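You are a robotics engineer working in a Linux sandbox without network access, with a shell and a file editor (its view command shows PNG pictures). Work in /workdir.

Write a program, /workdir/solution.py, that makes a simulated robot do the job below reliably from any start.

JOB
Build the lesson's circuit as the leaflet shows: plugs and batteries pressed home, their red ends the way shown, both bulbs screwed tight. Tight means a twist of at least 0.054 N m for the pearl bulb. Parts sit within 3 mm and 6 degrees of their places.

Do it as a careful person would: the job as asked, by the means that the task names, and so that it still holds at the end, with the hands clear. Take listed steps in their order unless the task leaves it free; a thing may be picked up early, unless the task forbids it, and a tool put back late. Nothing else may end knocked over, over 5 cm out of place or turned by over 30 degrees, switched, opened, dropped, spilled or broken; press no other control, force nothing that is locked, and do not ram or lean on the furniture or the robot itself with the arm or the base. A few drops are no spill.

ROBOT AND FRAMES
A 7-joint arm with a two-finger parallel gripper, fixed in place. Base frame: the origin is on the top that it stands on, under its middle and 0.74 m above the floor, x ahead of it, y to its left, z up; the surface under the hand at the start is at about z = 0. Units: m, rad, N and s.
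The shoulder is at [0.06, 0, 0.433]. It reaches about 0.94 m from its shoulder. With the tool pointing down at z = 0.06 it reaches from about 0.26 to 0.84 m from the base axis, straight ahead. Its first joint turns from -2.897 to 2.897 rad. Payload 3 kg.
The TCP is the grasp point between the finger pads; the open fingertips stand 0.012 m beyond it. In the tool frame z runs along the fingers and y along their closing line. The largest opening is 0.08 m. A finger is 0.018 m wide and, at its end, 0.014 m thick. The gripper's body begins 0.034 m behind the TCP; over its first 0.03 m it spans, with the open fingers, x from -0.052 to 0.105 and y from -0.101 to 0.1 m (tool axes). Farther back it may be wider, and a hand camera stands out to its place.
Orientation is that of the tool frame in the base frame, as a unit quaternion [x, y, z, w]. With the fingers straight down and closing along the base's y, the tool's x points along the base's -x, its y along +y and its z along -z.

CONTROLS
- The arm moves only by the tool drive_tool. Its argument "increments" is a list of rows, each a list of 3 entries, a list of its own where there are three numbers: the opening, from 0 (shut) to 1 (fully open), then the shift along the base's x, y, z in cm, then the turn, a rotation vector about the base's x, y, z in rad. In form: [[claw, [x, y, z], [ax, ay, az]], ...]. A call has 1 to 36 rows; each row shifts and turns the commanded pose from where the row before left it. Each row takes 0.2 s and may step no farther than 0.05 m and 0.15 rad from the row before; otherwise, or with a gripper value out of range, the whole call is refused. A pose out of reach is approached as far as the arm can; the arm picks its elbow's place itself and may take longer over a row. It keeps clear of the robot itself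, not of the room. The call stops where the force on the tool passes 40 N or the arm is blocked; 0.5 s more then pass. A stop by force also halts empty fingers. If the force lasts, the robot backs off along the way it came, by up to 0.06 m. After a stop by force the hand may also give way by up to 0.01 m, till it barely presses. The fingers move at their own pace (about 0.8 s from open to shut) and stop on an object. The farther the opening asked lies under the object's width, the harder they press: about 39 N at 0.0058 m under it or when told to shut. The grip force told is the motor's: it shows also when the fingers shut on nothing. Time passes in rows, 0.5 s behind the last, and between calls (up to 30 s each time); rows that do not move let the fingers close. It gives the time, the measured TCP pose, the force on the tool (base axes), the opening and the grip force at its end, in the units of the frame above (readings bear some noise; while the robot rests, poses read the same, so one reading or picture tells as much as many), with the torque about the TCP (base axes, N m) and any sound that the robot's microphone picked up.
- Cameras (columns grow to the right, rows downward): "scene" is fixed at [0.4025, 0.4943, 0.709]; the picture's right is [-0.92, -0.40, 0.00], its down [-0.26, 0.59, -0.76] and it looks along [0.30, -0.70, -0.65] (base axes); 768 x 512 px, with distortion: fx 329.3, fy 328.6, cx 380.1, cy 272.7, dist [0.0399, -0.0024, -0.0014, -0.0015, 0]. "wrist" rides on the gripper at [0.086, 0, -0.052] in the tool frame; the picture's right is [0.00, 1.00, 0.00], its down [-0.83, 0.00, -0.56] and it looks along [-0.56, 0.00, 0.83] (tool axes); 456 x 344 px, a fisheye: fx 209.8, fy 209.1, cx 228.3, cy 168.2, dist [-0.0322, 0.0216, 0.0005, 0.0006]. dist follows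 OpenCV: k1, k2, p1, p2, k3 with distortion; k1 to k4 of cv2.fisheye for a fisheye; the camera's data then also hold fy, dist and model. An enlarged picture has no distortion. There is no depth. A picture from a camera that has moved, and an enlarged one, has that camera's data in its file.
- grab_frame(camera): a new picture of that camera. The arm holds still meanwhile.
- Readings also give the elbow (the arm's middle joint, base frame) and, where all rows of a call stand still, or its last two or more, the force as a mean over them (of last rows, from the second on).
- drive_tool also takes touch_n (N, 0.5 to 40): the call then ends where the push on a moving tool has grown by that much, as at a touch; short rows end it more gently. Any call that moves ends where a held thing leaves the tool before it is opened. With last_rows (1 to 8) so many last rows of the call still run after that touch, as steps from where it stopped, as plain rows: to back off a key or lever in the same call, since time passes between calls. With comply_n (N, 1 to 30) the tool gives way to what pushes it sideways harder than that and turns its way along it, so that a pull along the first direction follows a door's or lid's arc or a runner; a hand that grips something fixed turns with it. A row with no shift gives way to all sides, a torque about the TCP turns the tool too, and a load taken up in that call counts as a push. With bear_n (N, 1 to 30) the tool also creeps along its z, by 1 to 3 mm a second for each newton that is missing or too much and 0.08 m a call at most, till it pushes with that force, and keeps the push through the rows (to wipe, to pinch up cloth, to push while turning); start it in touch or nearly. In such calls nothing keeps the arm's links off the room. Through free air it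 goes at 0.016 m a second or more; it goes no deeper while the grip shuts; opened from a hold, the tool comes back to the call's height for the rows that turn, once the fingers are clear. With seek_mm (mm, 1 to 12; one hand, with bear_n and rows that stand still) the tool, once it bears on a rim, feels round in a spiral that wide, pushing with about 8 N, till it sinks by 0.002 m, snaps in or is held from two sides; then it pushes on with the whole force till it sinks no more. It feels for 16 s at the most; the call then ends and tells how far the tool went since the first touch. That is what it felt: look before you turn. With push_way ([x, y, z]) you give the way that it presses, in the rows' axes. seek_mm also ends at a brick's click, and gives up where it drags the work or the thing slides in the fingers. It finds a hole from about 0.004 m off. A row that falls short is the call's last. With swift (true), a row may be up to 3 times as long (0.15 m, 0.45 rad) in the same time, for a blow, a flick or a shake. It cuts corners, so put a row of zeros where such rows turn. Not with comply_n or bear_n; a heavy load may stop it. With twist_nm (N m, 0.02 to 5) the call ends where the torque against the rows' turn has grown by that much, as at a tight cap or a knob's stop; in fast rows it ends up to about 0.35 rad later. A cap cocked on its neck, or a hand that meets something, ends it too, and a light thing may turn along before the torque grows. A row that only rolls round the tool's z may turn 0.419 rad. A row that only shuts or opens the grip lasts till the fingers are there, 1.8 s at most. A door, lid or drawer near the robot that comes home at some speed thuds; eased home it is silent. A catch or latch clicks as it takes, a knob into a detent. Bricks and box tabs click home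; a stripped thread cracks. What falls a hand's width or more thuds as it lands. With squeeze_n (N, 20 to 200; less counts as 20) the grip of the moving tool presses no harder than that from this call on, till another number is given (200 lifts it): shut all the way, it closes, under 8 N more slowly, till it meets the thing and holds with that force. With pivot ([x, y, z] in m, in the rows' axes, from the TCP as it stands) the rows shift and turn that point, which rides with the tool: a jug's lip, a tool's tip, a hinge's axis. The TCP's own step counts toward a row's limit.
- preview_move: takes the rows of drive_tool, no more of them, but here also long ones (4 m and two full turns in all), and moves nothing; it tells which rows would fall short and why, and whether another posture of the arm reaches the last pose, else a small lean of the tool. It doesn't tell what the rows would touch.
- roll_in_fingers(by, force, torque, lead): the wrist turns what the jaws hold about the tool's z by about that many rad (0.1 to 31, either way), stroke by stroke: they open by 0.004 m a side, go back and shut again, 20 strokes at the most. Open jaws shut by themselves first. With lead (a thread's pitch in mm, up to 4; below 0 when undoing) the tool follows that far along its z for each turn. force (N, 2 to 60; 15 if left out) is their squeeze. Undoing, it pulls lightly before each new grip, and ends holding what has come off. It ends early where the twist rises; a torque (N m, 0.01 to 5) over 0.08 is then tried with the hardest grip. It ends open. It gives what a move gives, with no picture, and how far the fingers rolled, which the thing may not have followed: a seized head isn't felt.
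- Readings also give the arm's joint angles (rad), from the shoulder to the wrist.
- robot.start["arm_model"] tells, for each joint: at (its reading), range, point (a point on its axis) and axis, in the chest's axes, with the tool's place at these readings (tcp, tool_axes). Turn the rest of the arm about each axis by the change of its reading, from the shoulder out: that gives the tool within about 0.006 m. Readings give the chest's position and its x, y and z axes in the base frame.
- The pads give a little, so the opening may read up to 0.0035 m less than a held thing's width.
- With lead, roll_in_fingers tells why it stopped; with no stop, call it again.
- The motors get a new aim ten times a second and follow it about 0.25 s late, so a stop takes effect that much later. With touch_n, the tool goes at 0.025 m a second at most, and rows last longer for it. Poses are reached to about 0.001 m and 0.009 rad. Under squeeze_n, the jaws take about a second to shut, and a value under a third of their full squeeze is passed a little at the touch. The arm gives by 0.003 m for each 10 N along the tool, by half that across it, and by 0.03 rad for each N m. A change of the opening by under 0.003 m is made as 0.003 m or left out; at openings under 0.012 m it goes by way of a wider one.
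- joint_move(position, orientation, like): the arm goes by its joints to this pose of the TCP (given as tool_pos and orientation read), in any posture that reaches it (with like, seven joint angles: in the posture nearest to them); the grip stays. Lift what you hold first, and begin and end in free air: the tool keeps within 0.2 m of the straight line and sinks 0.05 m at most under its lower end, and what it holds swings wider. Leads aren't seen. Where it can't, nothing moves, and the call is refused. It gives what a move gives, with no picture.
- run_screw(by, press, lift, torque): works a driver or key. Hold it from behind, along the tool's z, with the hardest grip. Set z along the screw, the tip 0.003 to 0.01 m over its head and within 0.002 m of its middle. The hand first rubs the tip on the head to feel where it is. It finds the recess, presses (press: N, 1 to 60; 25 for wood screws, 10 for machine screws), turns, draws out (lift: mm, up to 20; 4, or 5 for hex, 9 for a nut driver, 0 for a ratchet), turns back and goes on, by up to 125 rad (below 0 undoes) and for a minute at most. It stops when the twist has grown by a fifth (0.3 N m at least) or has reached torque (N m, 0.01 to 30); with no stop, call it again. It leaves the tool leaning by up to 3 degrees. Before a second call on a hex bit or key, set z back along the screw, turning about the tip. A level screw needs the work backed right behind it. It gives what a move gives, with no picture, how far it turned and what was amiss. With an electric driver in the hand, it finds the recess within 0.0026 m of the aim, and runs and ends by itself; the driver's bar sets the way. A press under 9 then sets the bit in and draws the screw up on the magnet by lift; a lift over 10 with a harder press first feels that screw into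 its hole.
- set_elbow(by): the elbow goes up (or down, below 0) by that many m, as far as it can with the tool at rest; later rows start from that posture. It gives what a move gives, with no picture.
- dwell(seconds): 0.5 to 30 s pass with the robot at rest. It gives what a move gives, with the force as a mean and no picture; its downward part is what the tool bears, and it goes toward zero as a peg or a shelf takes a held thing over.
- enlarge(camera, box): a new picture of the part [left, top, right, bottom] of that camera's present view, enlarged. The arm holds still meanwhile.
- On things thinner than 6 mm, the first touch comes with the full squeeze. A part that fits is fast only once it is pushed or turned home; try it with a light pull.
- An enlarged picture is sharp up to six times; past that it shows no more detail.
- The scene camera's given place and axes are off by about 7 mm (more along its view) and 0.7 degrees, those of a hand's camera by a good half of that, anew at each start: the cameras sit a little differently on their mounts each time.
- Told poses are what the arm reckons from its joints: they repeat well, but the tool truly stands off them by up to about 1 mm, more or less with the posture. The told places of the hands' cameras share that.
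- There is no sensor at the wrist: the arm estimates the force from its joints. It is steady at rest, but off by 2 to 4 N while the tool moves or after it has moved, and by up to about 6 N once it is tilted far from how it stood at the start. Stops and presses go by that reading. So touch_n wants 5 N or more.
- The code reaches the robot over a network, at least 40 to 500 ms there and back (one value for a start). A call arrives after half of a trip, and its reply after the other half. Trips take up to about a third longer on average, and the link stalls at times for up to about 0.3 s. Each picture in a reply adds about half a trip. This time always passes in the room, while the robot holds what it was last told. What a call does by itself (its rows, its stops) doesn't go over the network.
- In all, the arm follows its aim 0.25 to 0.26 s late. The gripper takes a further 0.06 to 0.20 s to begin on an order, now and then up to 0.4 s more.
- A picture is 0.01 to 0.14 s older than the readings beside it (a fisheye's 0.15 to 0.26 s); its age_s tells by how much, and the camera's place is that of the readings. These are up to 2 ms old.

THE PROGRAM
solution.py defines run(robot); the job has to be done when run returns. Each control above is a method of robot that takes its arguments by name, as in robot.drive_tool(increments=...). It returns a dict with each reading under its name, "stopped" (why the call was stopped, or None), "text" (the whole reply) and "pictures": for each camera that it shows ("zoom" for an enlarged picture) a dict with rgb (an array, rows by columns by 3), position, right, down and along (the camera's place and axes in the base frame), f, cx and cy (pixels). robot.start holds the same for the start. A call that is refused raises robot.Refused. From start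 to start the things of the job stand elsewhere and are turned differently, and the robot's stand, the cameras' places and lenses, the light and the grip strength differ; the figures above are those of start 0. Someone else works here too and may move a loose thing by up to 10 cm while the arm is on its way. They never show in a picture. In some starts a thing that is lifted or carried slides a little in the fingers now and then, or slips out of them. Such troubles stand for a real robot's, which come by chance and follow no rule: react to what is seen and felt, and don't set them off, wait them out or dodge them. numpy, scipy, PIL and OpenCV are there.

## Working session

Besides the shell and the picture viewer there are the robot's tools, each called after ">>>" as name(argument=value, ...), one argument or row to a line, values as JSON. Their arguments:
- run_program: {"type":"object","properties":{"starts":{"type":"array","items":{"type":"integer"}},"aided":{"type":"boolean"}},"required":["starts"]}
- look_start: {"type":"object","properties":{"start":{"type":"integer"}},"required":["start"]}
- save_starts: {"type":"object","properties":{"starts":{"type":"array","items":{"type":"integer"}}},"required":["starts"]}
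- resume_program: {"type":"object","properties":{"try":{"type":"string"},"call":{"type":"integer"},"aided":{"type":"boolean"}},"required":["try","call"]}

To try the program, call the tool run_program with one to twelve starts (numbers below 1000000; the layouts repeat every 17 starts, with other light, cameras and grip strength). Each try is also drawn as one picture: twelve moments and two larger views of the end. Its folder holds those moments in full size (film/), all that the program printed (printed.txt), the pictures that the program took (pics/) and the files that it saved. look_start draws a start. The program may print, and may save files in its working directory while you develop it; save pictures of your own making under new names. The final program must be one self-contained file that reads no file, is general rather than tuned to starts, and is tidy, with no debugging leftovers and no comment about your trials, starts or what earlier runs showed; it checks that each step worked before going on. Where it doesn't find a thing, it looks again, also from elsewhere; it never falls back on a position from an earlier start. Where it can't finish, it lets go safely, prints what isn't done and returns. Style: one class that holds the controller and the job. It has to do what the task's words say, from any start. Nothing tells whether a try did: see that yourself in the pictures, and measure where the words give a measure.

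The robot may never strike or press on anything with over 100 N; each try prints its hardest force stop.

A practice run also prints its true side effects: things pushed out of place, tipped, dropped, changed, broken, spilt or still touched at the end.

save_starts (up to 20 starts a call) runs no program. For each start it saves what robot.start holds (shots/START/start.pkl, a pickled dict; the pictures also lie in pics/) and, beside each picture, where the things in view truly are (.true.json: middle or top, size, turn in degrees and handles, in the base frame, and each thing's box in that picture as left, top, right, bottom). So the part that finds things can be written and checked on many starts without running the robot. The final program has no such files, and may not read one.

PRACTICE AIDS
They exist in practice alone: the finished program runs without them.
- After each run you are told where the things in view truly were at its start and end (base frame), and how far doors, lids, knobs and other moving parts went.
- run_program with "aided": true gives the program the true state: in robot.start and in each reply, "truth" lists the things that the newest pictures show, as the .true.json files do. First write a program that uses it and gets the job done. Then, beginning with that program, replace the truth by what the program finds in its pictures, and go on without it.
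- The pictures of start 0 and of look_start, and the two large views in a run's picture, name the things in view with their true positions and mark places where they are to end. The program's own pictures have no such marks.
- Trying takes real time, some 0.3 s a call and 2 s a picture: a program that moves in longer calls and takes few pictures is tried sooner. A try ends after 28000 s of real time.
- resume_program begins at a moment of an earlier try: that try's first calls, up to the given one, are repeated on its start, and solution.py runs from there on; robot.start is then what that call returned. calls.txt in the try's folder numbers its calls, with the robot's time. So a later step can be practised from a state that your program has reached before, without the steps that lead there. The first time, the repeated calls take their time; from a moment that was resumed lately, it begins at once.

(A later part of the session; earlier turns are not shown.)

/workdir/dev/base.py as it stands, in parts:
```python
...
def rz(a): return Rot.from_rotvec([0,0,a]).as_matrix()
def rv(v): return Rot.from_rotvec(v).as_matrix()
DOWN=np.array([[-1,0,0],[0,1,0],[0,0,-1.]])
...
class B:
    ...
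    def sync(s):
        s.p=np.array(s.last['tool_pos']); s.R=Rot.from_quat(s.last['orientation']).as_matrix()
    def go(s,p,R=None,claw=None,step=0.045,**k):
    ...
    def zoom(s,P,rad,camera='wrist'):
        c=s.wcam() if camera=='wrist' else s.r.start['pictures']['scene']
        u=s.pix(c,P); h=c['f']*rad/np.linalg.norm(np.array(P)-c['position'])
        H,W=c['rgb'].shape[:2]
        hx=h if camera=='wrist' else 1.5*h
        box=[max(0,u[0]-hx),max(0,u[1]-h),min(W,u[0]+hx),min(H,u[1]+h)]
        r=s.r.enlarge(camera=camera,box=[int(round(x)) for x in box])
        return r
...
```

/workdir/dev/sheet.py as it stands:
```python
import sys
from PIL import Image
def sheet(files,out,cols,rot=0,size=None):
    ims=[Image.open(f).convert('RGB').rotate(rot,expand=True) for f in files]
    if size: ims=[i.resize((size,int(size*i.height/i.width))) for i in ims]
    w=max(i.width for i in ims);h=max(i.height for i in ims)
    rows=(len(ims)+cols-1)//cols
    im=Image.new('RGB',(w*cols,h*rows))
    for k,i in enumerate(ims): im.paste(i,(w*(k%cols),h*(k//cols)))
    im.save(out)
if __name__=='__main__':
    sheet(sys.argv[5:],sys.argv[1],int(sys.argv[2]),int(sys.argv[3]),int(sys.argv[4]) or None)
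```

View /workdir/pics/a.png

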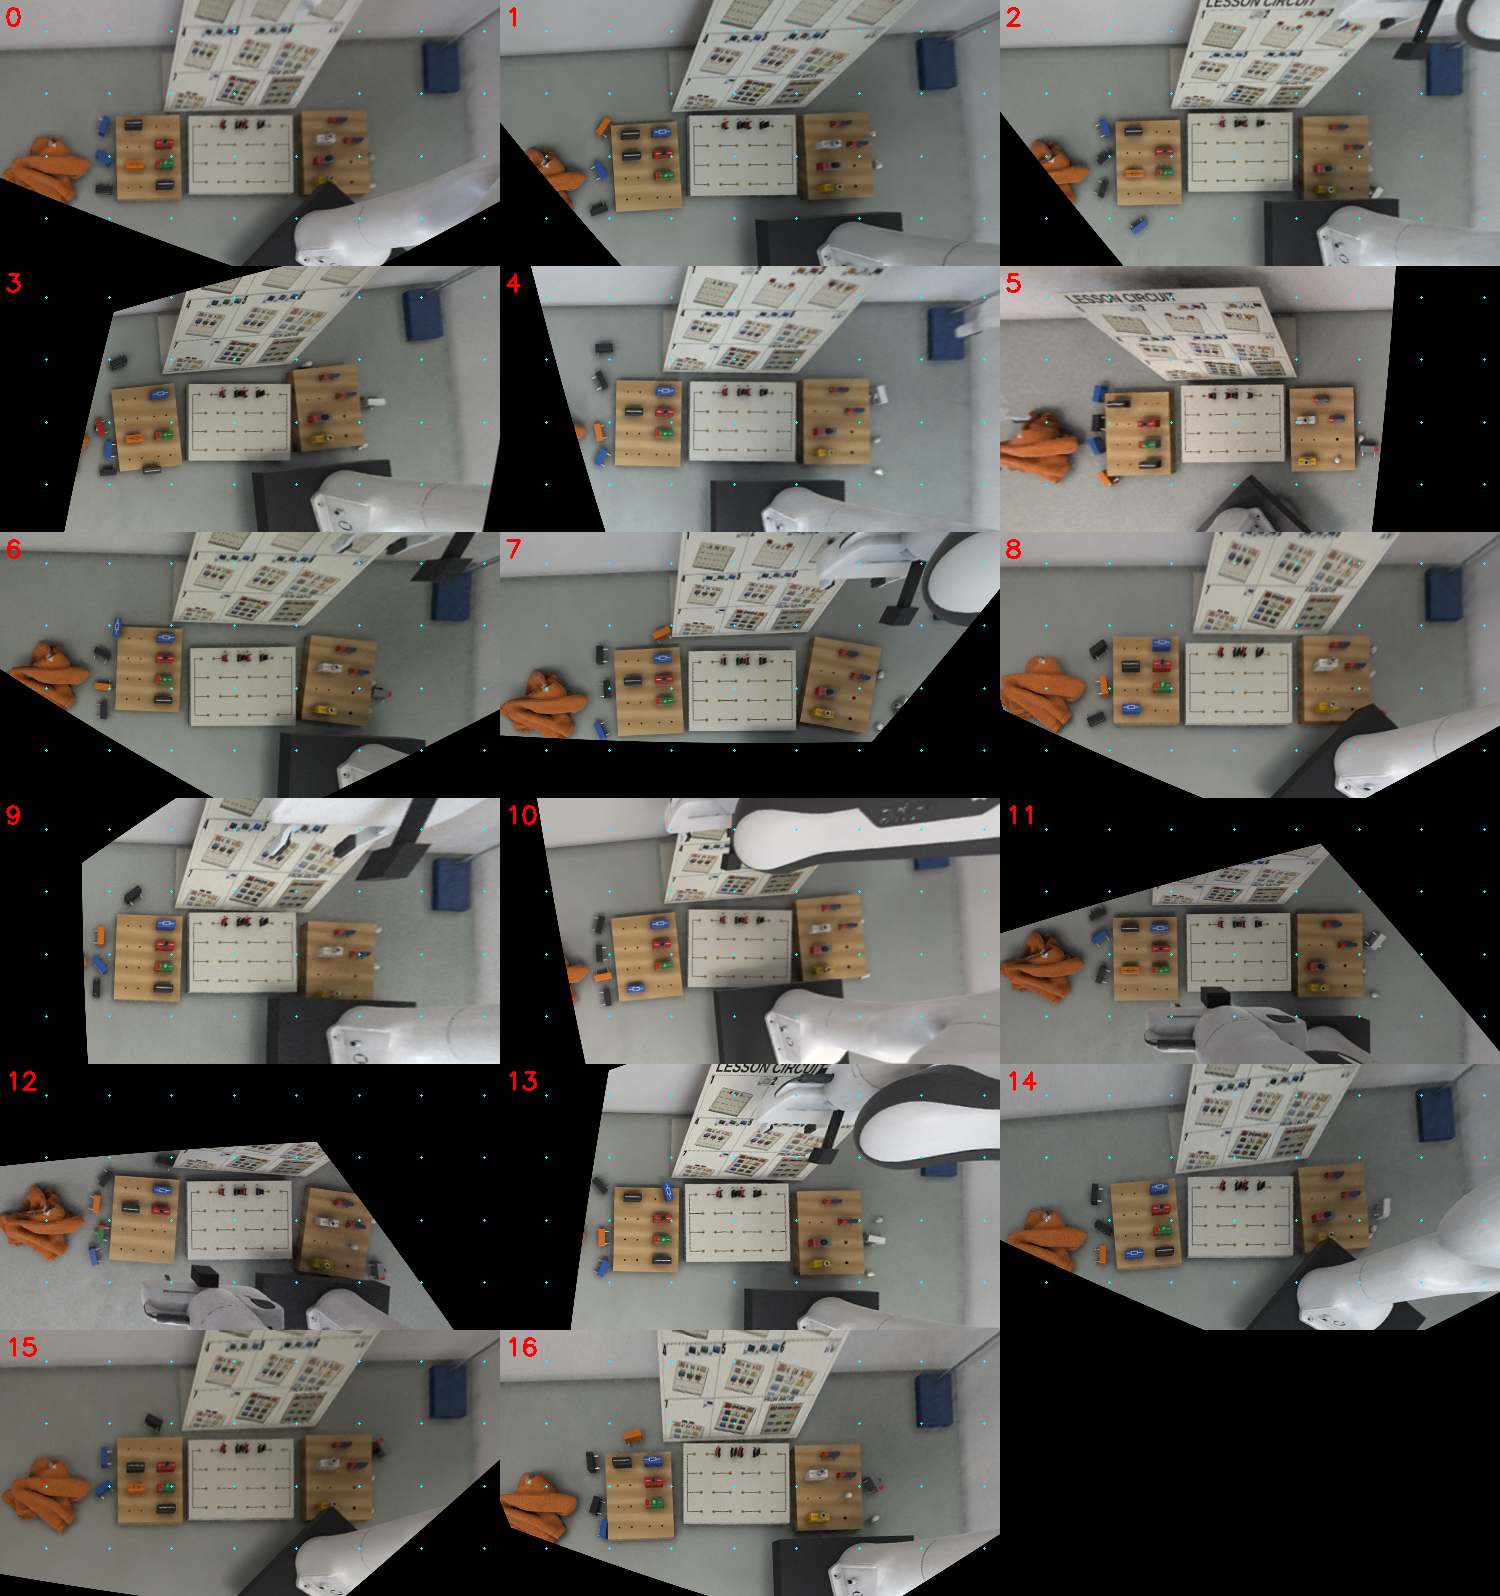

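View /workdir/pics/b.png

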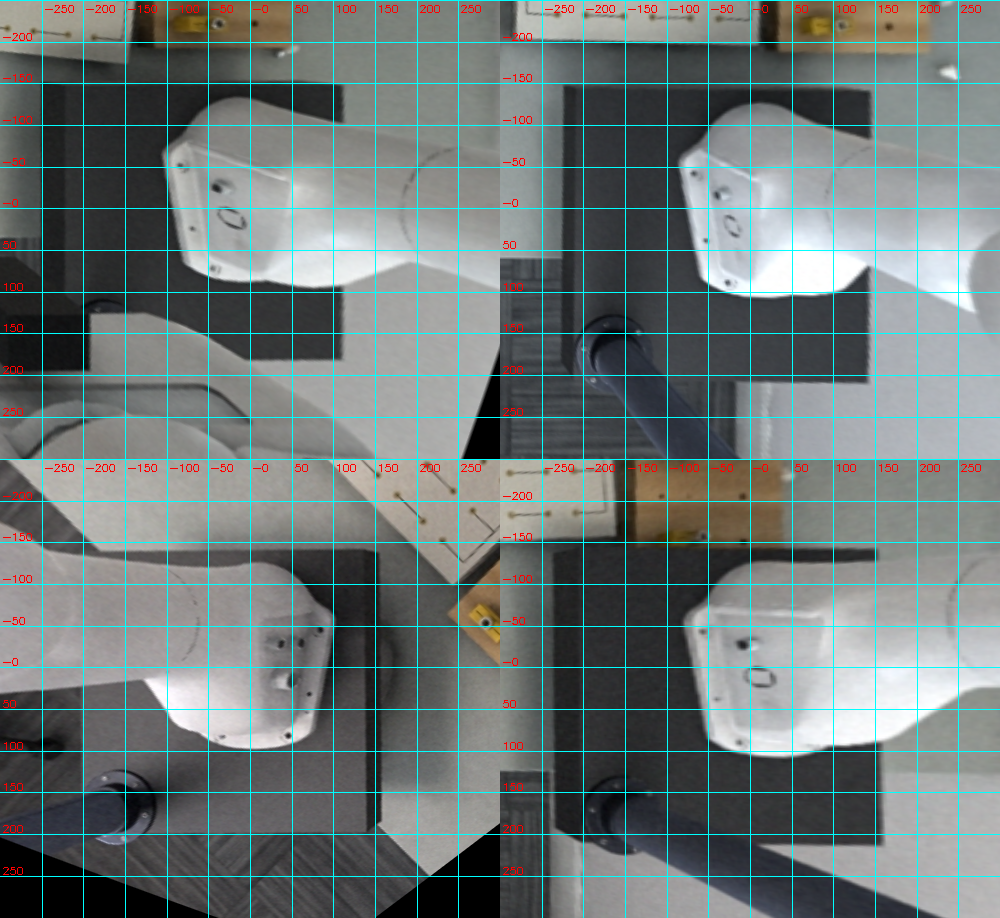

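```bash
cd /workdir; cat > dev/kin.py <<'E'
SHOULDER = np.array([0.06, 0.0, 0.433])
DH = [(0, 0, 0), (0, 0, -np.pi/2), (0, 0.316, np.pi/2), (0.0825, 0, np.pi/2), (-0.0825, 0.384, -np.pi/2), (0, 0, np.pi/2), (0.088, 0, np.pi/2)]
SIGN = np.array([1, 1, 1, -1, 1, -1, 1.])
ZERO = np.array([0, 0, 0, 0, 0, np.pi, np.pi/4])
LIM = np.array([[-2.86234, 2.86234], [-1.72788, 1.72788], [-2.86234, 2.86234], [0.10472, 3.03687], [-2.86234, 2.86234], [-0.57596, 3.12414], [-3.64774, 2.07694]])
def link(i, th):
    a, d, al = DH[i]; c, s, ca, sa = np.cos(th), np.sin(th), np.cos(al), np.sin(al)
    T = np.zeros(np.shape(th) + (4, 4))
    T[..., 0, 0], T[..., 0, 1], T[..., 0, 3] = c, -s, a
    T[..., 1, 0], T[..., 1, 1], T[..., 1, 2], T[..., 1, 3] = s*ca, c*ca, -sa, -sa*d
    T[..., 2, 0], T[..., 2, 1], T[..., 2, 2], T[..., 2, 3] = s*sa, c*sa, ca, ca*d
    T[..., 3, 3] = 1
    return T
def pose(R, p):
    T = np.eye(4); T[:3, :3] = R; T[:3, 3] = p; return T
TOOL = pose(rz(3*np.pi/4), [0, 0, 0.207])
def frames(q):
    th = np.asarray(q)*SIGN + ZERO; T = pose(np.eye(3), SHOULDER); out = []
    for i in range(7):
        T = T @ link(i, th[..., i]); out.append(T)
    return np.stack(out + [T @ TOOL], -3)
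def postures(T, n=96):
    q7 = np.linspace(*LIM[6], n)
    T6 = T @ np.linalg.inv(TOOL) @ np.linalg.inv(link(6, q7 + ZERO[6]))
    v = np.einsum('nji,nj->ni', T6[:, :3, :3], SHOULDER - T6[:, :3, 3])
    l1, l2 = np.hypot(0.316, 0.0825), np.hypot(0.384, 0.0825)
    c = (l1**2 + l2**2 - (v**2).sum(1))/(2*l1*l2)
    with np.errstate(invalid='ignore'):
        t4 = np.arccos(c) + np.arctan2(0.316, 0.0825) + np.arctan2(0.384, 0.0825) - 2*np.pi
        ux = -0.316*np.sin(t4) - 0.0825*np.cos(t4) + 0.0825
        uy = -0.316*np.cos(t4) + 0.0825*np.sin(t4) - 0.384
        a = np.arcsin(v[:, 2]/ux)
    out = []
    for t5 in (a, np.pi - a):
        t6 = np.arctan2(uy, ux*np.cos(t5)) - np.arctan2(v[:, 1], v[:, 0])
        M = (link(3, t4) @ link(4, t5) @ link(5, t6))[:, :3, :3]
        R3 = T6[:, :3, :3] @ M.transpose(0, 2, 1)
        for s in (1, -1):
            th = np.column_stack([np.arctan2(s*R3[:, 1, 2], s*R3[:, 0, 2]), s*np.arccos(np.clip(R3[:, 2, 2], -1, 1)), np.arctan2(s*R3[:, 2, 1], -s*R3[:, 2, 0]), t4, t5, t6, q7 + ZERO[6]])
            mid = LIM.mean(1)
            out.append(((th - ZERO)*SIGN - mid + np.pi) % (2*np.pi) - np.pi + mid)
    q = np.vstack(out)
    return q[((q >= LIM[:, 0]) & (q <= LIM[:, 1])).all(1)]
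E
cat dev/base.py dev/kin.py > /tmp/k.py; cat >> /tmp/k.py <<'E'
np.set_printoptions(precision=4,suppress=True,linewidth=150)
for s in (0,3,9):
    d=pickle.load(open(f'shots/{s}/start.pkl','rb')); q=np.array(d['arm_model']['at'])
    T=frames(q)[-1]; print(T[:3],d['tool_pos'])
    Q=postures(T); print(len(Q),np.abs(frames(Q)[:,-1]-T).max(),Q[np.argmin(np.abs(Q-q).sum(1))],q)
E
python3 /tmp/k.py
cat dev/base.py dev/kin.py > solution.py; cat >> solution.py <<'E'
def run(robot):
    b=B(robot)
    P=np.array([0.173,0.006,0.035])
    for yaw in (0,np.pi):
      for tilt in (0,15,25,35,45):
        R=rv([0,np.radians(tilt),0])@rz(yaw)@DOWN
        Q=postures(pose(R,P))
        r=robot.preview_move(increments=[[0.8,list((P-b.p)*100),list(Rot.from_matrix(R@b.R.T).as_rotvec())]])
        print(round(yaw),tilt,len(Q),r['text'][:400])
    print(r.keys())
E
```

```text
[[-1.      0.0005 -0.0001  0.4722]
 [ 0.0005  1.     -0.     -0.1112]
 [ 0.0001 -0.     -1.      0.3459]] [0.4721, -0.111, 0.3459]
58 1.4836764629377885e-15 [ 0.1543 -0.2623 -0.4214  2.5746 -0.1466  0.8126 -0.1527] [ 0.0724 -0.2541 -0.3389  2.5754 -0.1157  0.8098 -0.1759]
[[-1.      0.0017 -0.0001  0.0602]
 [ 0.0017  1.      0.0017  0.5231]
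 [ 0.0001  0.0017 -1.      0.3383]] [0.0603, 0.5231, 0.3383]
29 2.1907389097242103e-15 [ 1.0976  0.0506  0.4747  2.2711 -0.0314  0.824   1.5949] [ 1.5767  0.045  -0.0063  2.2712  0.0005  0.8236  1.5718]
[[-1.     -0.0003 -0.0001  0.3167]
 [-0.0003  1.     -0.0001  0.3675]
 [ 0.0001 -0.0001 -1.      0.3066]] [0.3167, 0.3677, 0.3066]
55 1.9241200429828687e-15 [ 0.7136 -0.1017  0.2501  2.5447  0.0393  0.696   0.932 ] [ 0.8974 -0.0988  0.0642  2.5449  0.01    0.6955  0.9535]
```

>>> run_program(
  starts=[9],
)

```text
start 9: the program ran to its end; ended at 4 s after 10 calls; force stops 0; side effects: none; picture: runs/007_start9/film.png
truly, at the start (base frame, m): circuit panel middle [0.294, 0.257, 0.021], turned -88.0 degrees; push switch plug middle [0.3, 0.494, 0.029], turned -90.0 degrees; fuse plug middle [0.332, 0.695, 0.011], turned 1.0 degrees; link plug middle [0.173, 0.494, 0.025], turned -90.0 degrees; white lamp plug middle [0.3, 0.006, 0.03], turned -90.0 degrees; yellow lamp plug middle [0.173, 0.006, 0.03], turned -90.0 degrees; resistor plug middle [0.247, 0.682, 0.011], turned -136.0 degrees; diode plug middle [0.236, 0.494, 0.03], turned -90.0 degrees; link plug middle [0.169, 0.694, 0.018], turned -1.0 degrees; resistor plug middle [0.363, 0.494, 0.025], turned -90.0 degrees; buzzer plug middle [0.149, -0.186, 0.011], turned -91.0 degrees; link plug middle [0.462, 0.589, 0.011], turned 130.0 degrees; pearl bulb middle [0.391, -0.167, 0.007], turned -92.0 degrees; pearl bulb middle [0.274, -0.162, 0.007], turned -79.0 degrees; battery middle [0.3, -0.086, 0.029], turned -90.0 degrees; battery middle [0.363, -0.04, 0.029], turned -90.0 degrees
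truly, at the end (base frame, m): circuit panel middle [0.294, 0.257, 0.021], turned -88.0 degrees; push switch plug middle [0.3, 0.494, 0.029], turned -90.0 degrees; fuse plug middle [0.332, 0.695, 0.011], turned 1.0 degrees; link plug middle [0.173, 0.494, 0.025], turned -90.0 degrees; white lamp plug middle [0.3, 0.006, 0.03], turned -90.0 degrees; yellow lamp plug middle [0.173, 0.006, 0.03], turned -90.0 degrees; resistor plug middle [0.247, 0.682, 0.011], turned -136.0 degrees; diode plug middle [0.236, 0.494, 0.03], turned -90.0 degrees; link plug middle [0.169, 0.694, 0.018], turned -1.0 degrees; resistor plug middle [0.363, 0.494, 0.025], turned -90.0 degrees; buzzer plug middle [0.149, -0.186, 0.011], turned -91.0 degrees; link plug middle [0.462, 0.589, 0.011], turned 130.0 degrees; pearl bulb middle [0.391, -0.167, 0.007], turned -92.0 degrees; pearl bulb middle [0.274, -0.162, 0.007], turned -79.0 degrees; battery middle [0.3, -0.086, 0.029], turned -90.0 degrees; battery middle [0.363, -0.04, 0.029], turned -90.0 degrees
0 0 83 would fall short: row 1 (row 1: the arm would meet the robot's body; short by 0.132 m and 0.0 rad; no clear posture reaches the last pose from here)
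0 15 92 would fall short: row 1 (row 1: the arm would meet the robot's body; short by 0.12 m and 0.07 rad; no clear posture reaches the last pose from here)
0 25 116 would fall short: row 1 (row 1: the arm would meet the robot's body; short by 0.11 m and 0.105 rad; no clear posture reaches the last pose from here; it does with the tool turned by [0.0, 0.524, 0.0] rad about the base axes)
0 35 72 would fall short: row 1 (row 1: the arm would meet the robot's body; short by 0.096 m and 0.14 rad; no clear posture reaches the last pose from here; it does with the tool turned by [-0.297, 0.367, 0.209] rad about the base axes)
0 45 46 would fall short: row 1 (row 1: the arm would meet the robot's body; short by 0.076 m and 0.122 rad; no clear posture reaches the last pose from here; it does with the tool turned by [-0.14, 0.192, 0.14] rad about the base axes)
3 0 88 would fall short: row 1 (row 1: the arm would meet the robot's body; short by 0.159 m and 1.047 rad; no clear posture reaches the last pose from here; it does with the tool turned by [0.0, 0.524, 0.0] rad about the base axes)
3 15 86 would fall short: row 1 (row 1: the arm would meet the robot's body; short by 0.153 m and 0.995 rad; no clear posture reaches the last pose from here; it does with the tool turned by [0.0, 0.262, 0.0] rad about the base axes)
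3 25 98 would fall short: row 1 (row 1: the arm would meet the robot's body; short by 0.145 m and 0.96 rad; no clear posture reaches the last pose from here; it does with the tool turned by [-0.175, 0.192, 0.07] rad about the base axes)
3 35 70 would fall short: row 1 (row 1: the arm would meet the robot's body; short by 0.135 m and 0.89 rad; another posture of the arm reaches the last pose)
3 45 30 every row is in reach
dict_keys(['stopped', 'text', 'every row is in reach', 'pictures'])
```

```bash
cd /workdir; cat > dev/exp.py <<'E'
np.set_printoptions(precision=4,suppress=True,linewidth=170)
KNOWN={'stopped','text','clock','tool_pos','orientation','force','ft_torque','finger_gap','finger_force','joint angles','elbow',"joints allow a turn about the tool's z of",'chest position','chest axes','truth','pictures'}
class X(B):
    def show(s,tag,r=None):
        r=r or s.last
        ex=[l for l in r['text'].split('\n') if l.split(':')[0] not in KNOWN]
        print(tag,'t',r['clock'],'p',r['tool_pos'],'F',r['force'],'T',r['ft_torque'],'g',r['finger_gap'],r['finger_force'],r['stopped'] or '',ex or '')
    def call(s,name,**k):
        s.last=getattr(s.r,name)(**k); s.sync(); return s.last
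    def best(s,p,R):
        Q=postures(pose(R,p),400); q0=np.array(s.last['joint angles'])
        m=np.minimum(Q-LIM[:,0],LIM[:,1]-Q)
        c=np.exp(-m/0.15).sum(1)*3+0.5*Q[:,2]**2+0.1*Q[:,4]**2+0.03*np.abs(Q-q0).sum(1)
        return Q[np.argmin(c)]
    def jm(s,p,R):
        q=s.best(p,R); t=s.last['clock']
        s.call('joint_move',position=list(p),orientation=list(Rot.from_matrix(R).as_quat()),like=list(q))
        print('jm %.1fs'%(s.last['clock']-t),'err',s.err(p,R),'dq',np.round(np.array(s.last['joint angles'])-q,2),s.last['stopped'] or '')
    def err(s,p,R): return np.r_[(s.p-p)*1000,Rot.from_matrix(s.R@R.T).as_rotvec()*1000].round(1)
    def rel(s,d,n=1,claw=None,w=(0,0,0),**k):
        if claw is not None: s.claw=claw
        return s.call('drive_tool',increments=[[s.claw,list(np.array(d)*100./n),list(np.array(w)/n)]]*n,**k)
    def fine(s,p,R,n=2,v=False):
        s.go(p,R)
        for i in range(n):
            if v: print('  err',s.err(p,R))
            s.go(p,R)
        if v: print('  err',s.err(p,R))
    def thing(s,name,near=None):
        T=[t for t in s.r.start['truth'] if t['name']==name]
        if near is not None: T.sort(key=lambda t:np.linalg.norm(np.array(t['centre'][:2])-near))
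        return T[0]
E
cat dev/base.py dev/kin.py dev/exp.py > solution.py; cat >> solution.py <<'E'
def run(robot):
    b=X(robot)
    F=rz(np.radians(-93)); c=np.array([0.334,0.199,0])+F@[0.0007,-0.0006,0]
    FR=rz(np.radians(-3))
    U=np.array([0,0,1.])
    # switch
    P=np.array([0.35,0.444,0.038]); R=DOWN
    b.go([b.p[0],b.p[1],0.38]); b.jm(P+U*0.3,R); b.jm(P+U*0.06,R); b.go(P+U*0.03,R,claw=0.85)
    b.fine(P,R,3,True); b.show('at')
    b.rel([0,0,0],claw=0); b.show('shut'); b.zoom(b.p,0.045)
    for i in range(4): b.rel([0,0,0.003]); b.show('up')
    b.rel([0,0,0.04],2); b.show('up'); b.zoom(b.p,0.045)
    b.call('dwell',seconds=1); b.show('dwell')
    R=FR@DOWN; P=c+F@[0,-0.029,0.038]
    b.jm(P+U*0.06,R); b.fine(P+U*0.02,R,2,True); b.show('over'); b.zoom(b.p,0.045)
    for i in range(12):
        b.rel([0,0,-0.002]); b.show('down')
        if b.last['force'][2]>32 or b.last['stopped']: break
    b.zoom(b.p,0.045)
    b.rel([0,0,0],claw=0.85); b.show('open'); b.rel([0,0,0.05],2); b.zoom(P,0.045)
    # battery
    t=b.thing('battery',[0.347,-0.141]); P=np.array(t['centre'])+U*0.006; R=rz(np.radians(89))@DOWN
    b.rel([0,0,0.06],2)
    b.jm(P+U*0.08,R); b.go(P+U*0.03,R,claw=0.35); b.fine(P,R,1,True)
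    b.rel([0,0,0],claw=0); b.show('shut'); b.zoom(b.p,0.045)
    for i in range(2): b.rel([0,0,0.003]); b.show('up')
    b.rel([0,0,0.08],2); b.show('up')
    R=rz(np.radians(87))@DOWN; P=c+F@[0.035,0.087,0.037]
    b.jm(P+U*0.06,R); b.fine(P+U*0.02,R,2,True); b.show('over'); b.zoom(b.p,0.045)
    for i in range(12):
        b.rel([0,0,-0.002]); b.show('down')
        if b.last['force'][2]>32 or b.last['stopped']: break
    b.zoom(b.p,0.045)
    b.rel([0,0,0],claw=0.35); b.show('open'); b.rel([0,0,0.05],2); b.zoom(P,0.045)
E
```

```text
(no output)
```

>>> run_program(
  starts=[1],
  aided=true,
)

```text
start 1: the program ran to its end; ended at 75 s after 69 calls; force stops 0; side effects: none; picture: runs/008_start1/film.png
truly, at the start (base frame, m): circuit panel middle [0.334, 0.199, 0.021], turned -93.0 degrees; push switch plug middle [0.35, 0.444, 0.029], turned -90.0 degrees; fuse plug middle [0.445, 0.606, 0.011], turned 143.0 degrees; link plug middle [0.202, 0.643, 0.011], turned -74.0 degrees; white lamp plug middle [0.348, -0.049, 0.03], turned -91.0 degrees; yellow lamp plug middle [0.221, -0.048, 0.03], turned -91.0 degrees; resistor plug middle [0.314, 0.635, 0.011], turned 23.0 degrees; diode plug middle [0.286, 0.444, 0.03], turned -90.0 degrees; link plug middle [0.35, 0.536, 0.025], turned -90.0 degrees; resistor plug middle [0.413, 0.444, 0.025], turned -90.0 degrees; buzzer plug middle [0.284, -0.049, 0.028], turned -91.0 degrees; link plug middle [0.413, 0.536, 0.025], turned -90.0 degrees; pearl bulb middle [0.283, -0.234, 0.007], turned -84.0 degrees; pearl bulb middle [0.381, -0.224, 0.007], turned 166.0 degrees; battery middle [0.347, -0.141, 0.029], turned -91.0 degrees; battery middle [0.411, -0.096, 0.029], turned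 -91.0 degrees
truly, at the end (base frame, m): circuit panel middle [0.334, 0.199, 0.021], turned -93.0 degrees; push switch plug middle [0.305, 0.2, 0.033], turned -93.0 degrees; fuse plug middle [0.445, 0.606, 0.011], turned 143.0 degrees; link plug middle [0.202, 0.643, 0.011], turned -74.0 degrees; white lamp plug middle [0.348, -0.049, 0.03], turned -91.0 degrees; yellow lamp plug middle [0.221, -0.048, 0.03], turned -91.0 degrees; resistor plug middle [0.314, 0.635, 0.011], turned 23.0 degrees; diode plug middle [0.286, 0.444, 0.03], turned -90.0 degrees; link plug middle [0.35, 0.536, 0.025], turned -90.0 degrees; resistor plug middle [0.413, 0.444, 0.025], turned -90.0 degrees; buzzer plug middle [0.284, -0.049, 0.028], turned -91.0 degrees; link plug middle [0.413, 0.536, 0.025], turned -90.0 degrees; pearl bulb middle [0.283, -0.234, 0.007], turned -84.0 degrees; battery middle [0.419, 0.16, 0.037], turned -93.0 degrees; circuit leaflet middle [0.578, 0.184, 0.133], turned -91.0 degrees; lamp board middle [0.315, -0.095, 0.013], turned -91.0 degrees
, 0.042] F [-0.3, 0.7, 22.4] T [0.61, 0.05, 0.0] g 0.0533 35.1  
down t 36.9 p [0.3048, 0.2002, 0.0418] F [-0.3, 1.9, 26.6] T [0.18, 0.1, -0.07] g 0.0533 35.1  
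open t 39.0 p [0.3046, 0.2002, 0.0415] F [-0.8, -3.3, 1.2] T [0.48, 0.08, -0.04] g 0.0683 0.1  ['mean force: [-0.54, -3.07, 1.32]']
jm 5.1s err [-0.3 -0.2 -0.4 -2.8  0.  -2.3] dq [ 0.05  0.01 -0.05 -0.    0.03  0.02 -0.02] 
  err [ 0.3 -0.3  0.1  9.9 -1.5  6.1]
  err [-0.6  0.5  0.6 -2.8  0.  -2.3]
shut t 50.9 p [0.3464, -0.1404, 0.0355] F [-1.8, -2.4, 0.7] T [0.28, -0.16, -0.17] g 0.0128 35.1  ['mean force: [-1.82, -2.87, 0.97]']
up t 52.2 p [0.3462, -0.1404, 0.0376] F [-1.7, -2.3, -0.9] T [0.33, -0.16, -0.2] g 0.0128 35.2  
up t 53.1 p [0.3466, -0.1405, 0.0409] F [-0.6, -3.3, -0.6] T [0.37, -0.04, -0.19] g 0.0128 35.2  
up t 54.2 p [0.3468, -0.1399, 0.1213] F [-0.4, -4.7, -1.0] T [0.51, -0.09, -0.09] g 0.0128 34.5  
jm 2.6s err [-0.8  0.5  0.1 -2.8  0.1  8.5] dq [-0.01 -0.    0.01  0.01 -0.03 -0.01  0.02] 
  err [ 0.5 -0.2  0.   3.   5.6 -9.9]
  err [ 0.6 -0.1 -0.4  1.2 -7.1  0. ]
  err [-0.4 -0.5  0.4 -2.8  0.1 -1.4]
over t 59.5 p [0.418, 0.1583, 0.0574] F [0.1, -1.9, 0.4] T [0.14, 0.08, -0.06] g 0.0128 34.4  
down t 60.8 p [0.4182, 0.1583, 0.0552] F [-0.4, -2.4, 2.9] T [0.21, 0.03, -0.02] g 0.0128 35.1  
down t 61.7 p [0.4185, 0.1583, 0.0544] F [0.9, -2.2, 3.1] T [0.07, 0.15, -0.01] g 0.0128 35.1  
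down t 62.6 p [0.4183, 0.1587, 0.0523] F [-1.2, -1.1, 5.2] T [0.02, -0.02, 0.0] g 0.0128 34.9  
down t 63.5 p [0.4181, 0.1589, 0.051] F [-1.7, -0.7, 4.5] T [0.03, -0.08, -0.02] g 0.0128 35.1  
down t 64.4 p [0.4183, 0.159, 0.0497] F [1.0, -0.1, 7.1] T [0.15, 0.01, 0.07] g 0.0128 34.9  
down t 65.3 p [0.4182, 0.1588, 0.048] F [-1.0, -1.2, 6.8] T [0.15, -0.08, 0.1] g 0.0128 34.6  
down t 66.2 p [0.4184, 0.1592, 0.0463] F [-1.1, 0.3, 7.0] T [-0.12, -0.08, 0.03] g 0.0128 34.6  
down t 67.2 p [0.4185, 0.1592, 0.0463] F [-3.0, -1.3, 13.3] T [-0.05, -0.03, -0.05] g 0.0128 35.4  
down t 68.0 p [0.4185, 0.1592, 0.0462] F [-4.5, -0.8, 18.6] T [-0.01, -0.04, 0.02] g 0.0128 34.8  
down t 69.0 p [0.4184, 0.1589, 0.0417] F [0.0, -2.4, 11.4] T [0.28, 0.11, 0.06] g 0.0128 34.5  
down t 69.9 p [0.4185, 0.1587, 0.0397] F [-0.9, -1.4, 11.5] T [0.25, -0.03, 0.01] g 0.0128 35.4  ['heard: snap']
down t 70.8 p [0.4186, 0.1586, 0.0383] F [-3.0, -0.3, 15.1] T [0.16, -0.15, -0.03] g 0.013 34.8  
open t 73.1 p [0.4185, 0.1586, 0.0383] F [-1.4, -1.0, 0.5] T [0.1, -0.12, -0.03] g 0.0279 0.1  ['mean force: [-1.16, -0.84, 0.71]']
```

```bash
cd /workdir; head -32 runs/008_start1/printed.txt | cut -c1-200; python3 dev/sheet.py pics/a.png 5 180 300 runs/008_start1/pics/*zoom.png
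```

```text
jm 2.8s err [ 0.6 -0.4 -0.3  0.   0.   2. ] dq [-0.12  0.    0.12 -0.   -0.01  0.    0.  ] 
jm 2.6s err [-0.2 -0.3  0.3  0.   6.  -4. ] dq [-0.01 -0.    0.   -0.    0.01  0.   -0.  ] 
  err [-0.1  0.5 -0.1  2.   4.  -4. ]
  err [-0.2 -0.1 -0.1 -6.  -2.   6. ]
  err [ 0.  -0.5  0.1  6.  -2.  -4. ]
  err [ 0.  -0.5  0.   6.  -2.  -4. ]
at t 11.0 p [0.35, 0.4435, 0.038] F [-1.6, -3.2, 1.3] T [0.48, -0.14, -0.06] g 0.068 0.2  
shut t 12.8 p [0.3503, 0.4438, 0.0381] F [-1.5, -2.6, -0.6] T [0.37, -0.13, -0.04] g 0.0533 34.8  ['mean force: [-1.55, -3.05, -0.11]']
up t 14.0 p [0.3504, 0.4436, 0.0405] F [-1.2, -1.3, -0.4] T [0.17, -0.08, -0.11] g 0.0533 34.4  
up t 14.9 p [0.3501, 0.4434, 0.0437] F [-0.1, -2.4, 0.4] T [0.27, -0.03, -0.09] g 0.0533 34.8  
up t 15.8 p [0.3501, 0.4434, 0.0467] F [-1.5, -3.6, -0.6] T [0.42, -0.16, -0.09] g 0.0533 34.5  
up t 16.8 p [0.3503, 0.4436, 0.0496] F [0.5, -1.2, -1.3] T [0.1, 0.08, -0.1] g 0.0533 34.7  
up t 17.9 p [0.3503, 0.4434, 0.0893] F [-2.9, -2.0, 0.2] T [0.23, -0.12, -0.12] g 0.0533 34.9  
dwell t 19.9 p [0.3501, 0.4434, 0.0895] F [-1.2, -1.7, 0.1] T [0.2, 0.06, -0.09] g 0.0533 34.6  ['mean force: [-1.15, -1.51, 0.11]']
jm 2.9s err [-0.2  0.1  0.3  2.  -0.1 -1.6] dq [-0.05 -0.    0.04  0.   -0.02 -0.02  0.01] 
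  err [ 0.7  0.   0.4  0.1  2.  -1.6]
  err [-0.4 -0.4 -0.3 -1.9  2.1 -1.6]
  err [-0.1  0.1 -0.4  3.8 -6.1  6.4]
over t 25.6 p [0.3043, 0.2, 0.0576] F [0.5, -1.8, -0.4] T [0.22, 0.18, -0.09] g 0.0533 35.2  
down t 26.9 p [0.3044, 0.2001, 0.0559] F [0.3, -3.7, 1.0] T [0.46, 0.03, -0.02] g 0.0533 35.2  
down t 27.8 p [0.3046, 0.2002, 0.0542] F [-0.3, -2.8, 3.1] T [0.35, -0.05, -0.03] g 0.0533 34.5  
down t 28.7 p [0.3047, 0.2002, 0.0525] F [1.5, -0.8, 1.2] T [0.35, -0.01, 0.01] g 0.0533 34.6  
down t 29.6 p [0.3048, 0.2001, 0.0501] F [1.4, -0.6, 3.0] T [0.34, -0.02, -0.02] g 0.0533 34.8  
down t 30.5 p [0.3047, 0.2004, 0.0485] F [2.6, -0.6, 3.4] T [0.36, 0.01, 0.04] g 0.0533 34.8  
down t 31.4 p [0.3047, 0.2001, 0.0459] F [0.8, -1.9, 1.1] T [0.45, -0.19, -0.06] g 0.0533 34.8  
down t 32.4 p [0.3047, 0.2005, 0.0444] F [3.2, -0.3, 1.3] T [0.4, 0.07, -0.06] g 0.0533 34.4  
down t 33.3 p [0.3047, 0.2002, 0.0423] F [1.9, 1.3, 5.3] T [0.26, -0.1, -0.12] g 0.0533 34.9  
down t 34.2 p [0.3047, 0.2002, 0.0422] F [1.8, 1.8, 8.6] T [0.21, -0.05, -0.1] g 0.0533 35.1  
down t 35.1 p [0.3047, 0.2002, 0.0421] F [1.9, 0.9, 17.0] T [0.68, 0.1, -0.03] g 0.0533 34.5  
down t 36.0 p [0.3048, 0.2002, 0.042] F [-0.3, 0.7, 22.4] T [0.61, 0.05, 0.0] g 0.0533 35.1  
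down t 36.9 p [0.3048, 0.2002, 0.0418] F [-0.3, 1.9, 26.6] T [0.18, 0.1, -0.07] g 0.0533 35.1  
open t 39.0 p [0.3046, 0.2002, 0.0415] F [-0.8, -3.3, 1.2] T [0.48, 0.08, -0.04] g 0.0683 0.1  ['mean force: [-0.54, -3.07, 1.32]']
```

View /workdir/pics/a.png

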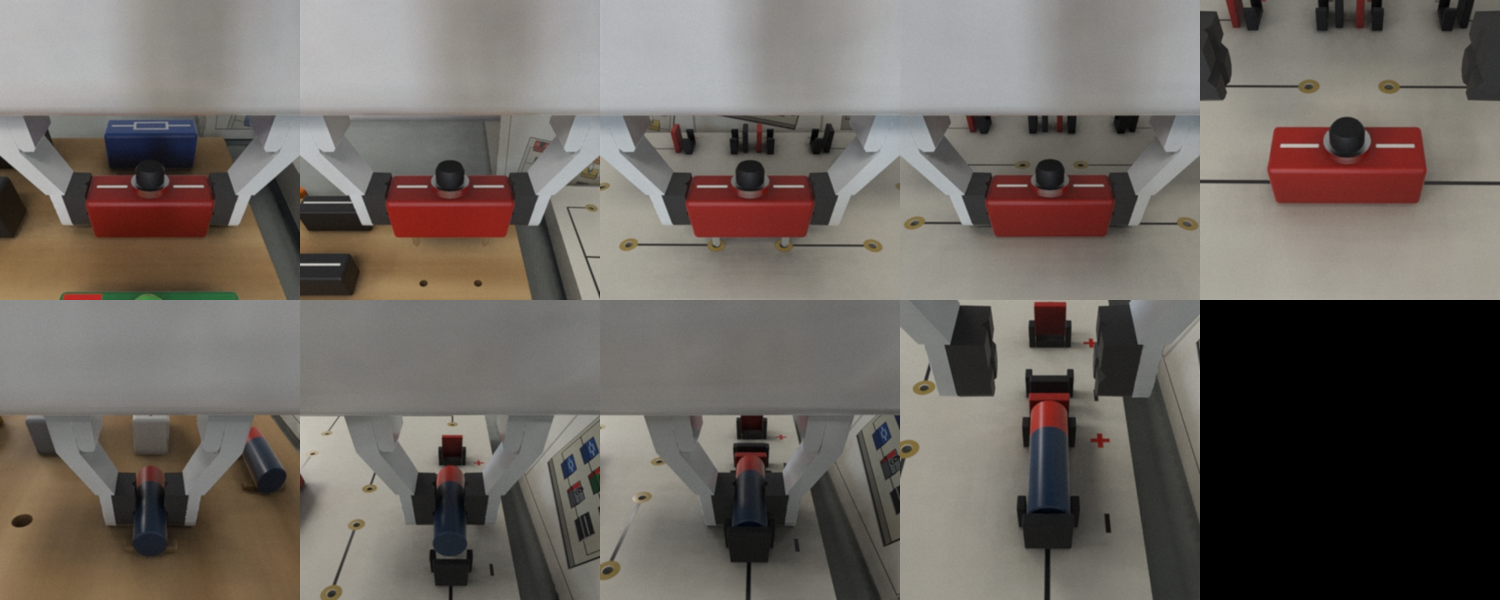

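```bash
cd /workdir; cat dev/base.py dev/kin.py dev/exp.py > solution.py; cat >> solution.py <<'E'
def run(robot):
    b=X(robot)
    F=rz(np.radians(-93)); c=np.array([0.334,0.199,0])+F@[0.0007,-0.0006,0]
    FR=rz(np.radians(-3))
    U=np.array([0,0,1.])
    P=np.array([0.413,0.444,0.038]); R=DOWN
    b.go([b.p[0],b.p[1],0.38]); b.jm(P+U*0.3,R); b.jm(P+U*0.06,R); b.rel([0,0,-0.06],3,claw=0.85)
    b.rel([0,0,0],claw=0); b.rel([0,0,0.06],2)
    R=FR@DOWN; P=c+F@[0,-0.029,0.042]
    for off in ([0,0.0012,0],[0,0.002,0],[0,0.003,0],[0.002,0,0]):
        b.jm(P+U*0.03+F@off,R); b.rel([0,0,-0.012]); b.show('over %s'%off)
        b.rel([0,0,-0.012],4,touch_n=8); b.show('  touch'); b.rel([0,0,0.02]);
    b.jm(P+U*0.03,R); b.rel([0,0,-0.027],3); b.show('in')
    for i in range(22):
        b.rel([0,0,-0.001]); b.show('down')
        if b.last['force'][2]>35 or b.last['stopped']: break
    b.rel([0,0,0.010]); b.show('relax')
    for i in range(10):
        b.rel([0,0,0.0015]); b.show('up')
        if b.p[2]>0.048: break
    b.rel([0,0,-0.02],8,touch_n=30); b.show('press')
    b.rel([0,0,0],claw=0.85); b.show('open'); b.rel([0,0,0.05],2); r=b.zoom(P,0.045)
    print([t for t in r['truth'] if 'resis' in t['name']])
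E
```

```text
(no output)
```

>>> run_program(
  starts=[1],
  aided=true,
)

```text
start 1: the program ran to its end; ended at 59 s after 53 calls; force stops 1, the hardest at 40 N; side effects: none; picture: runs/009_start1/film.png
truly, at the start (base frame, m): circuit panel middle [0.334, 0.199, 0.021], turned -93.0 degrees; push switch plug middle [0.35, 0.444, 0.029], turned -90.0 degrees; fuse plug middle [0.445, 0.606, 0.011], turned 143.0 degrees; link plug middle [0.202, 0.643, 0.011], turned -74.0 degrees; white lamp plug middle [0.348, -0.049, 0.03], turned -91.0 degrees; yellow lamp plug middle [0.221, -0.048, 0.03], turned -91.0 degrees; resistor plug middle [0.314, 0.635, 0.011], turned 23.0 degrees; diode plug middle [0.286, 0.444, 0.03], turned -90.0 degrees; link plug middle [0.35, 0.536, 0.025], turned -90.0 degrees; resistor plug middle [0.413, 0.444, 0.025], turned -90.0 degrees; buzzer plug middle [0.284, -0.049, 0.028], turned -91.0 degrees; link plug middle [0.413, 0.536, 0.025], turned -90.0 degrees; pearl bulb middle [0.283, -0.234, 0.007], turned -84.0 degrees; pearl bulb middle [0.381, -0.224, 0.007], turned 166.0 degrees; battery middle [0.347, -0.141, 0.029], turned -91.0 degrees; battery middle [0.411, -0.096, 0.029], turned -91.0 degrees
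truly, at the end (base frame, m): circuit panel middle [0.333, 0.199, 0.021], turned -93.0 degrees; push switch plug middle [0.35, 0.444, 0.029], turned -90.0 degrees; fuse plug middle [0.445, 0.606, 0.011], turned 143.0 degrees; link plug middle [0.202, 0.643, 0.011], turned -74.0 degrees; white lamp plug middle [0.348, -0.049, 0.03], turned -91.0 degrees; yellow lamp plug middle [0.221, -0.048, 0.03], turned -91.0 degrees; resistor plug middle [0.314, 0.635, 0.011], turned 23.0 degrees; diode plug middle [0.286, 0.444, 0.03], turned -90.0 degrees; link plug middle [0.35, 0.536, 0.025], turned -90.0 degrees; resistor plug middle [0.304, 0.201, 0.029], turned -93.0 degrees; buzzer plug middle [0.284, -0.049, 0.028], turned -91.0 degrees; link plug middle [0.413, 0.536, 0.025], turned -90.0 degrees; battery middle [0.347, -0.141, 0.029], turned -91.0 degrees; battery middle [0.411, -0.096, 0.029], turned -91.0 degrees; circuit leaflet middle [0.578, 0.184, 0.133], turned -91.0 degrees; plug board middle [0.318, 0.49, 0.011], turned -90.0 degrees
 -1.1, 14.0] T [0.21, 0.03, -0.01] g 0.0533 35.2  
down t 39.9 p [0.305, 0.2003, 0.0408] F [-1.6, 1.6, 20.0] T [-0.34, 0.27, -0.05] g 0.0533 35.3  
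down t 40.8 p [0.3049, 0.2003, 0.0407] F [-1.3, 1.3, 25.5] T [-0.36, 0.34, -0.17] g 0.0533 35.2  
down t 42.3 p [0.3043, 0.2002, 0.0408] F [1.3, -3.9, 3.1] T [0.63, 0.29, -0.05] g 0.0533 35.0  
down t 43.2 p [0.3044, 0.2002, 0.0408] F [0.5, -1.5, 7.4] T [0.21, 0.24, -0.08] g 0.0533 35.3  
down t 44.1 p [0.3044, 0.2003, 0.0408] F [0.5, -1.6, 8.6] T [0.32, -0.08, -0.11] g 0.0533 34.6  
down t 45.1 p [0.3047, 0.2002, 0.0409] F [-2.9, -0.5, 10.5] T [0.22, -0.02, 0.06] g 0.0533 35.3  
down t 46.0 p [0.3047, 0.2004, 0.0409] F [2.4, -3.9, 16.9] T [0.55, 0.04, -0.26] g 0.0533 34.6  
down t 46.9 p [0.3048, 0.2005, 0.0408] F [-2.7, -1.7, 16.9] T [0.01, 0.19, -0.15] g 0.0533 35.5  
down t 48.3 p [0.3043, 0.2002, 0.0408] F [-0.1, -1.7, 4.0] T [0.19, 0.1, 0.03] g 0.0533 35.4  
down t 49.4 p [0.3046, 0.2005, 0.0408] F [-2.6, -2.4, 7.9] T [0.19, 0.05, -0.05] g 0.0533 34.4  
down t 50.4 p [0.3045, 0.2005, 0.0408] F [1.8, -2.2, 6.1] T [0.3, 0.04, -0.05] g 0.0533 34.8  
down t 51.3 p [0.3047, 0.2005, 0.0408] F [-4.4, -3.1, 31.8] T [1.16, 0.49, -0.11] g 0.0533 34.9  
down t 52.2 p [0.3047, 0.2005, 0.0409] F [-6.8, 0.0, 17.0] T [-0.18, 0.13, -0.4] g 0.0533 35.2  
relax t 53.1 p [0.3049, 0.2005, 0.0456] F [-1.6, -2.7, -2.3] T [0.24, -0.08, -0.17] g 0.0533 35.1  
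up t 54.0 p [0.3047, 0.2002, 0.0471] F [-1.0, -2.1, -0.4] T [0.22, -0.09, -0.21] g 0.0533 34.9  
up t 54.9 p [0.3049, 0.2002, 0.0483] F [0.1, -1.5, 0.2] T [0.19, -0.02, -0.22] g 0.0533 35.3  
press t 56.6 p [0.3047, 0.2006, 0.0407] F [0.3, -1.5, -0.4] T [0.15, 0.02, -0.07] g 0.0533 35.3 stopped in row 5: the force on the tool passed its limit at 40 N (the readings are from after the stop); the commanded pose is now the measured one ['stops so far: 1, the hardest at 40 N', 'stopped in row 5: the force on the tool passed its limit at 40 N (the readings are from after the stop); the commanded pose is now the measured one']
open t 57.7 p [0.3047, 0.2006, 0.0407] F [0.1, -1.7, -0.4] T [0.18, 0.0, -0.07] g 0.0683 0.0  ['mean force: [0.16, -1.63, -0.32]', 'stops so far: 1, the hardest at 40 N']
[{'name': 'resistor plug', 'centre': [0.314, 0.635, 0.011], 'size': [0.054, 0.022, 0.035], 'yaw': 23.0, 'tilt': 90, 'foot_top_z': [0.0, 0.022]}, {'name': 'resistor plug', 'centre': [0.304, 0.201, 0.029], 'size': [0.054, 0.022, 0.035], 'yaw': -93.0, 'tilt': 0, 'foot_top_z': [0.011, 0.046]}]
```

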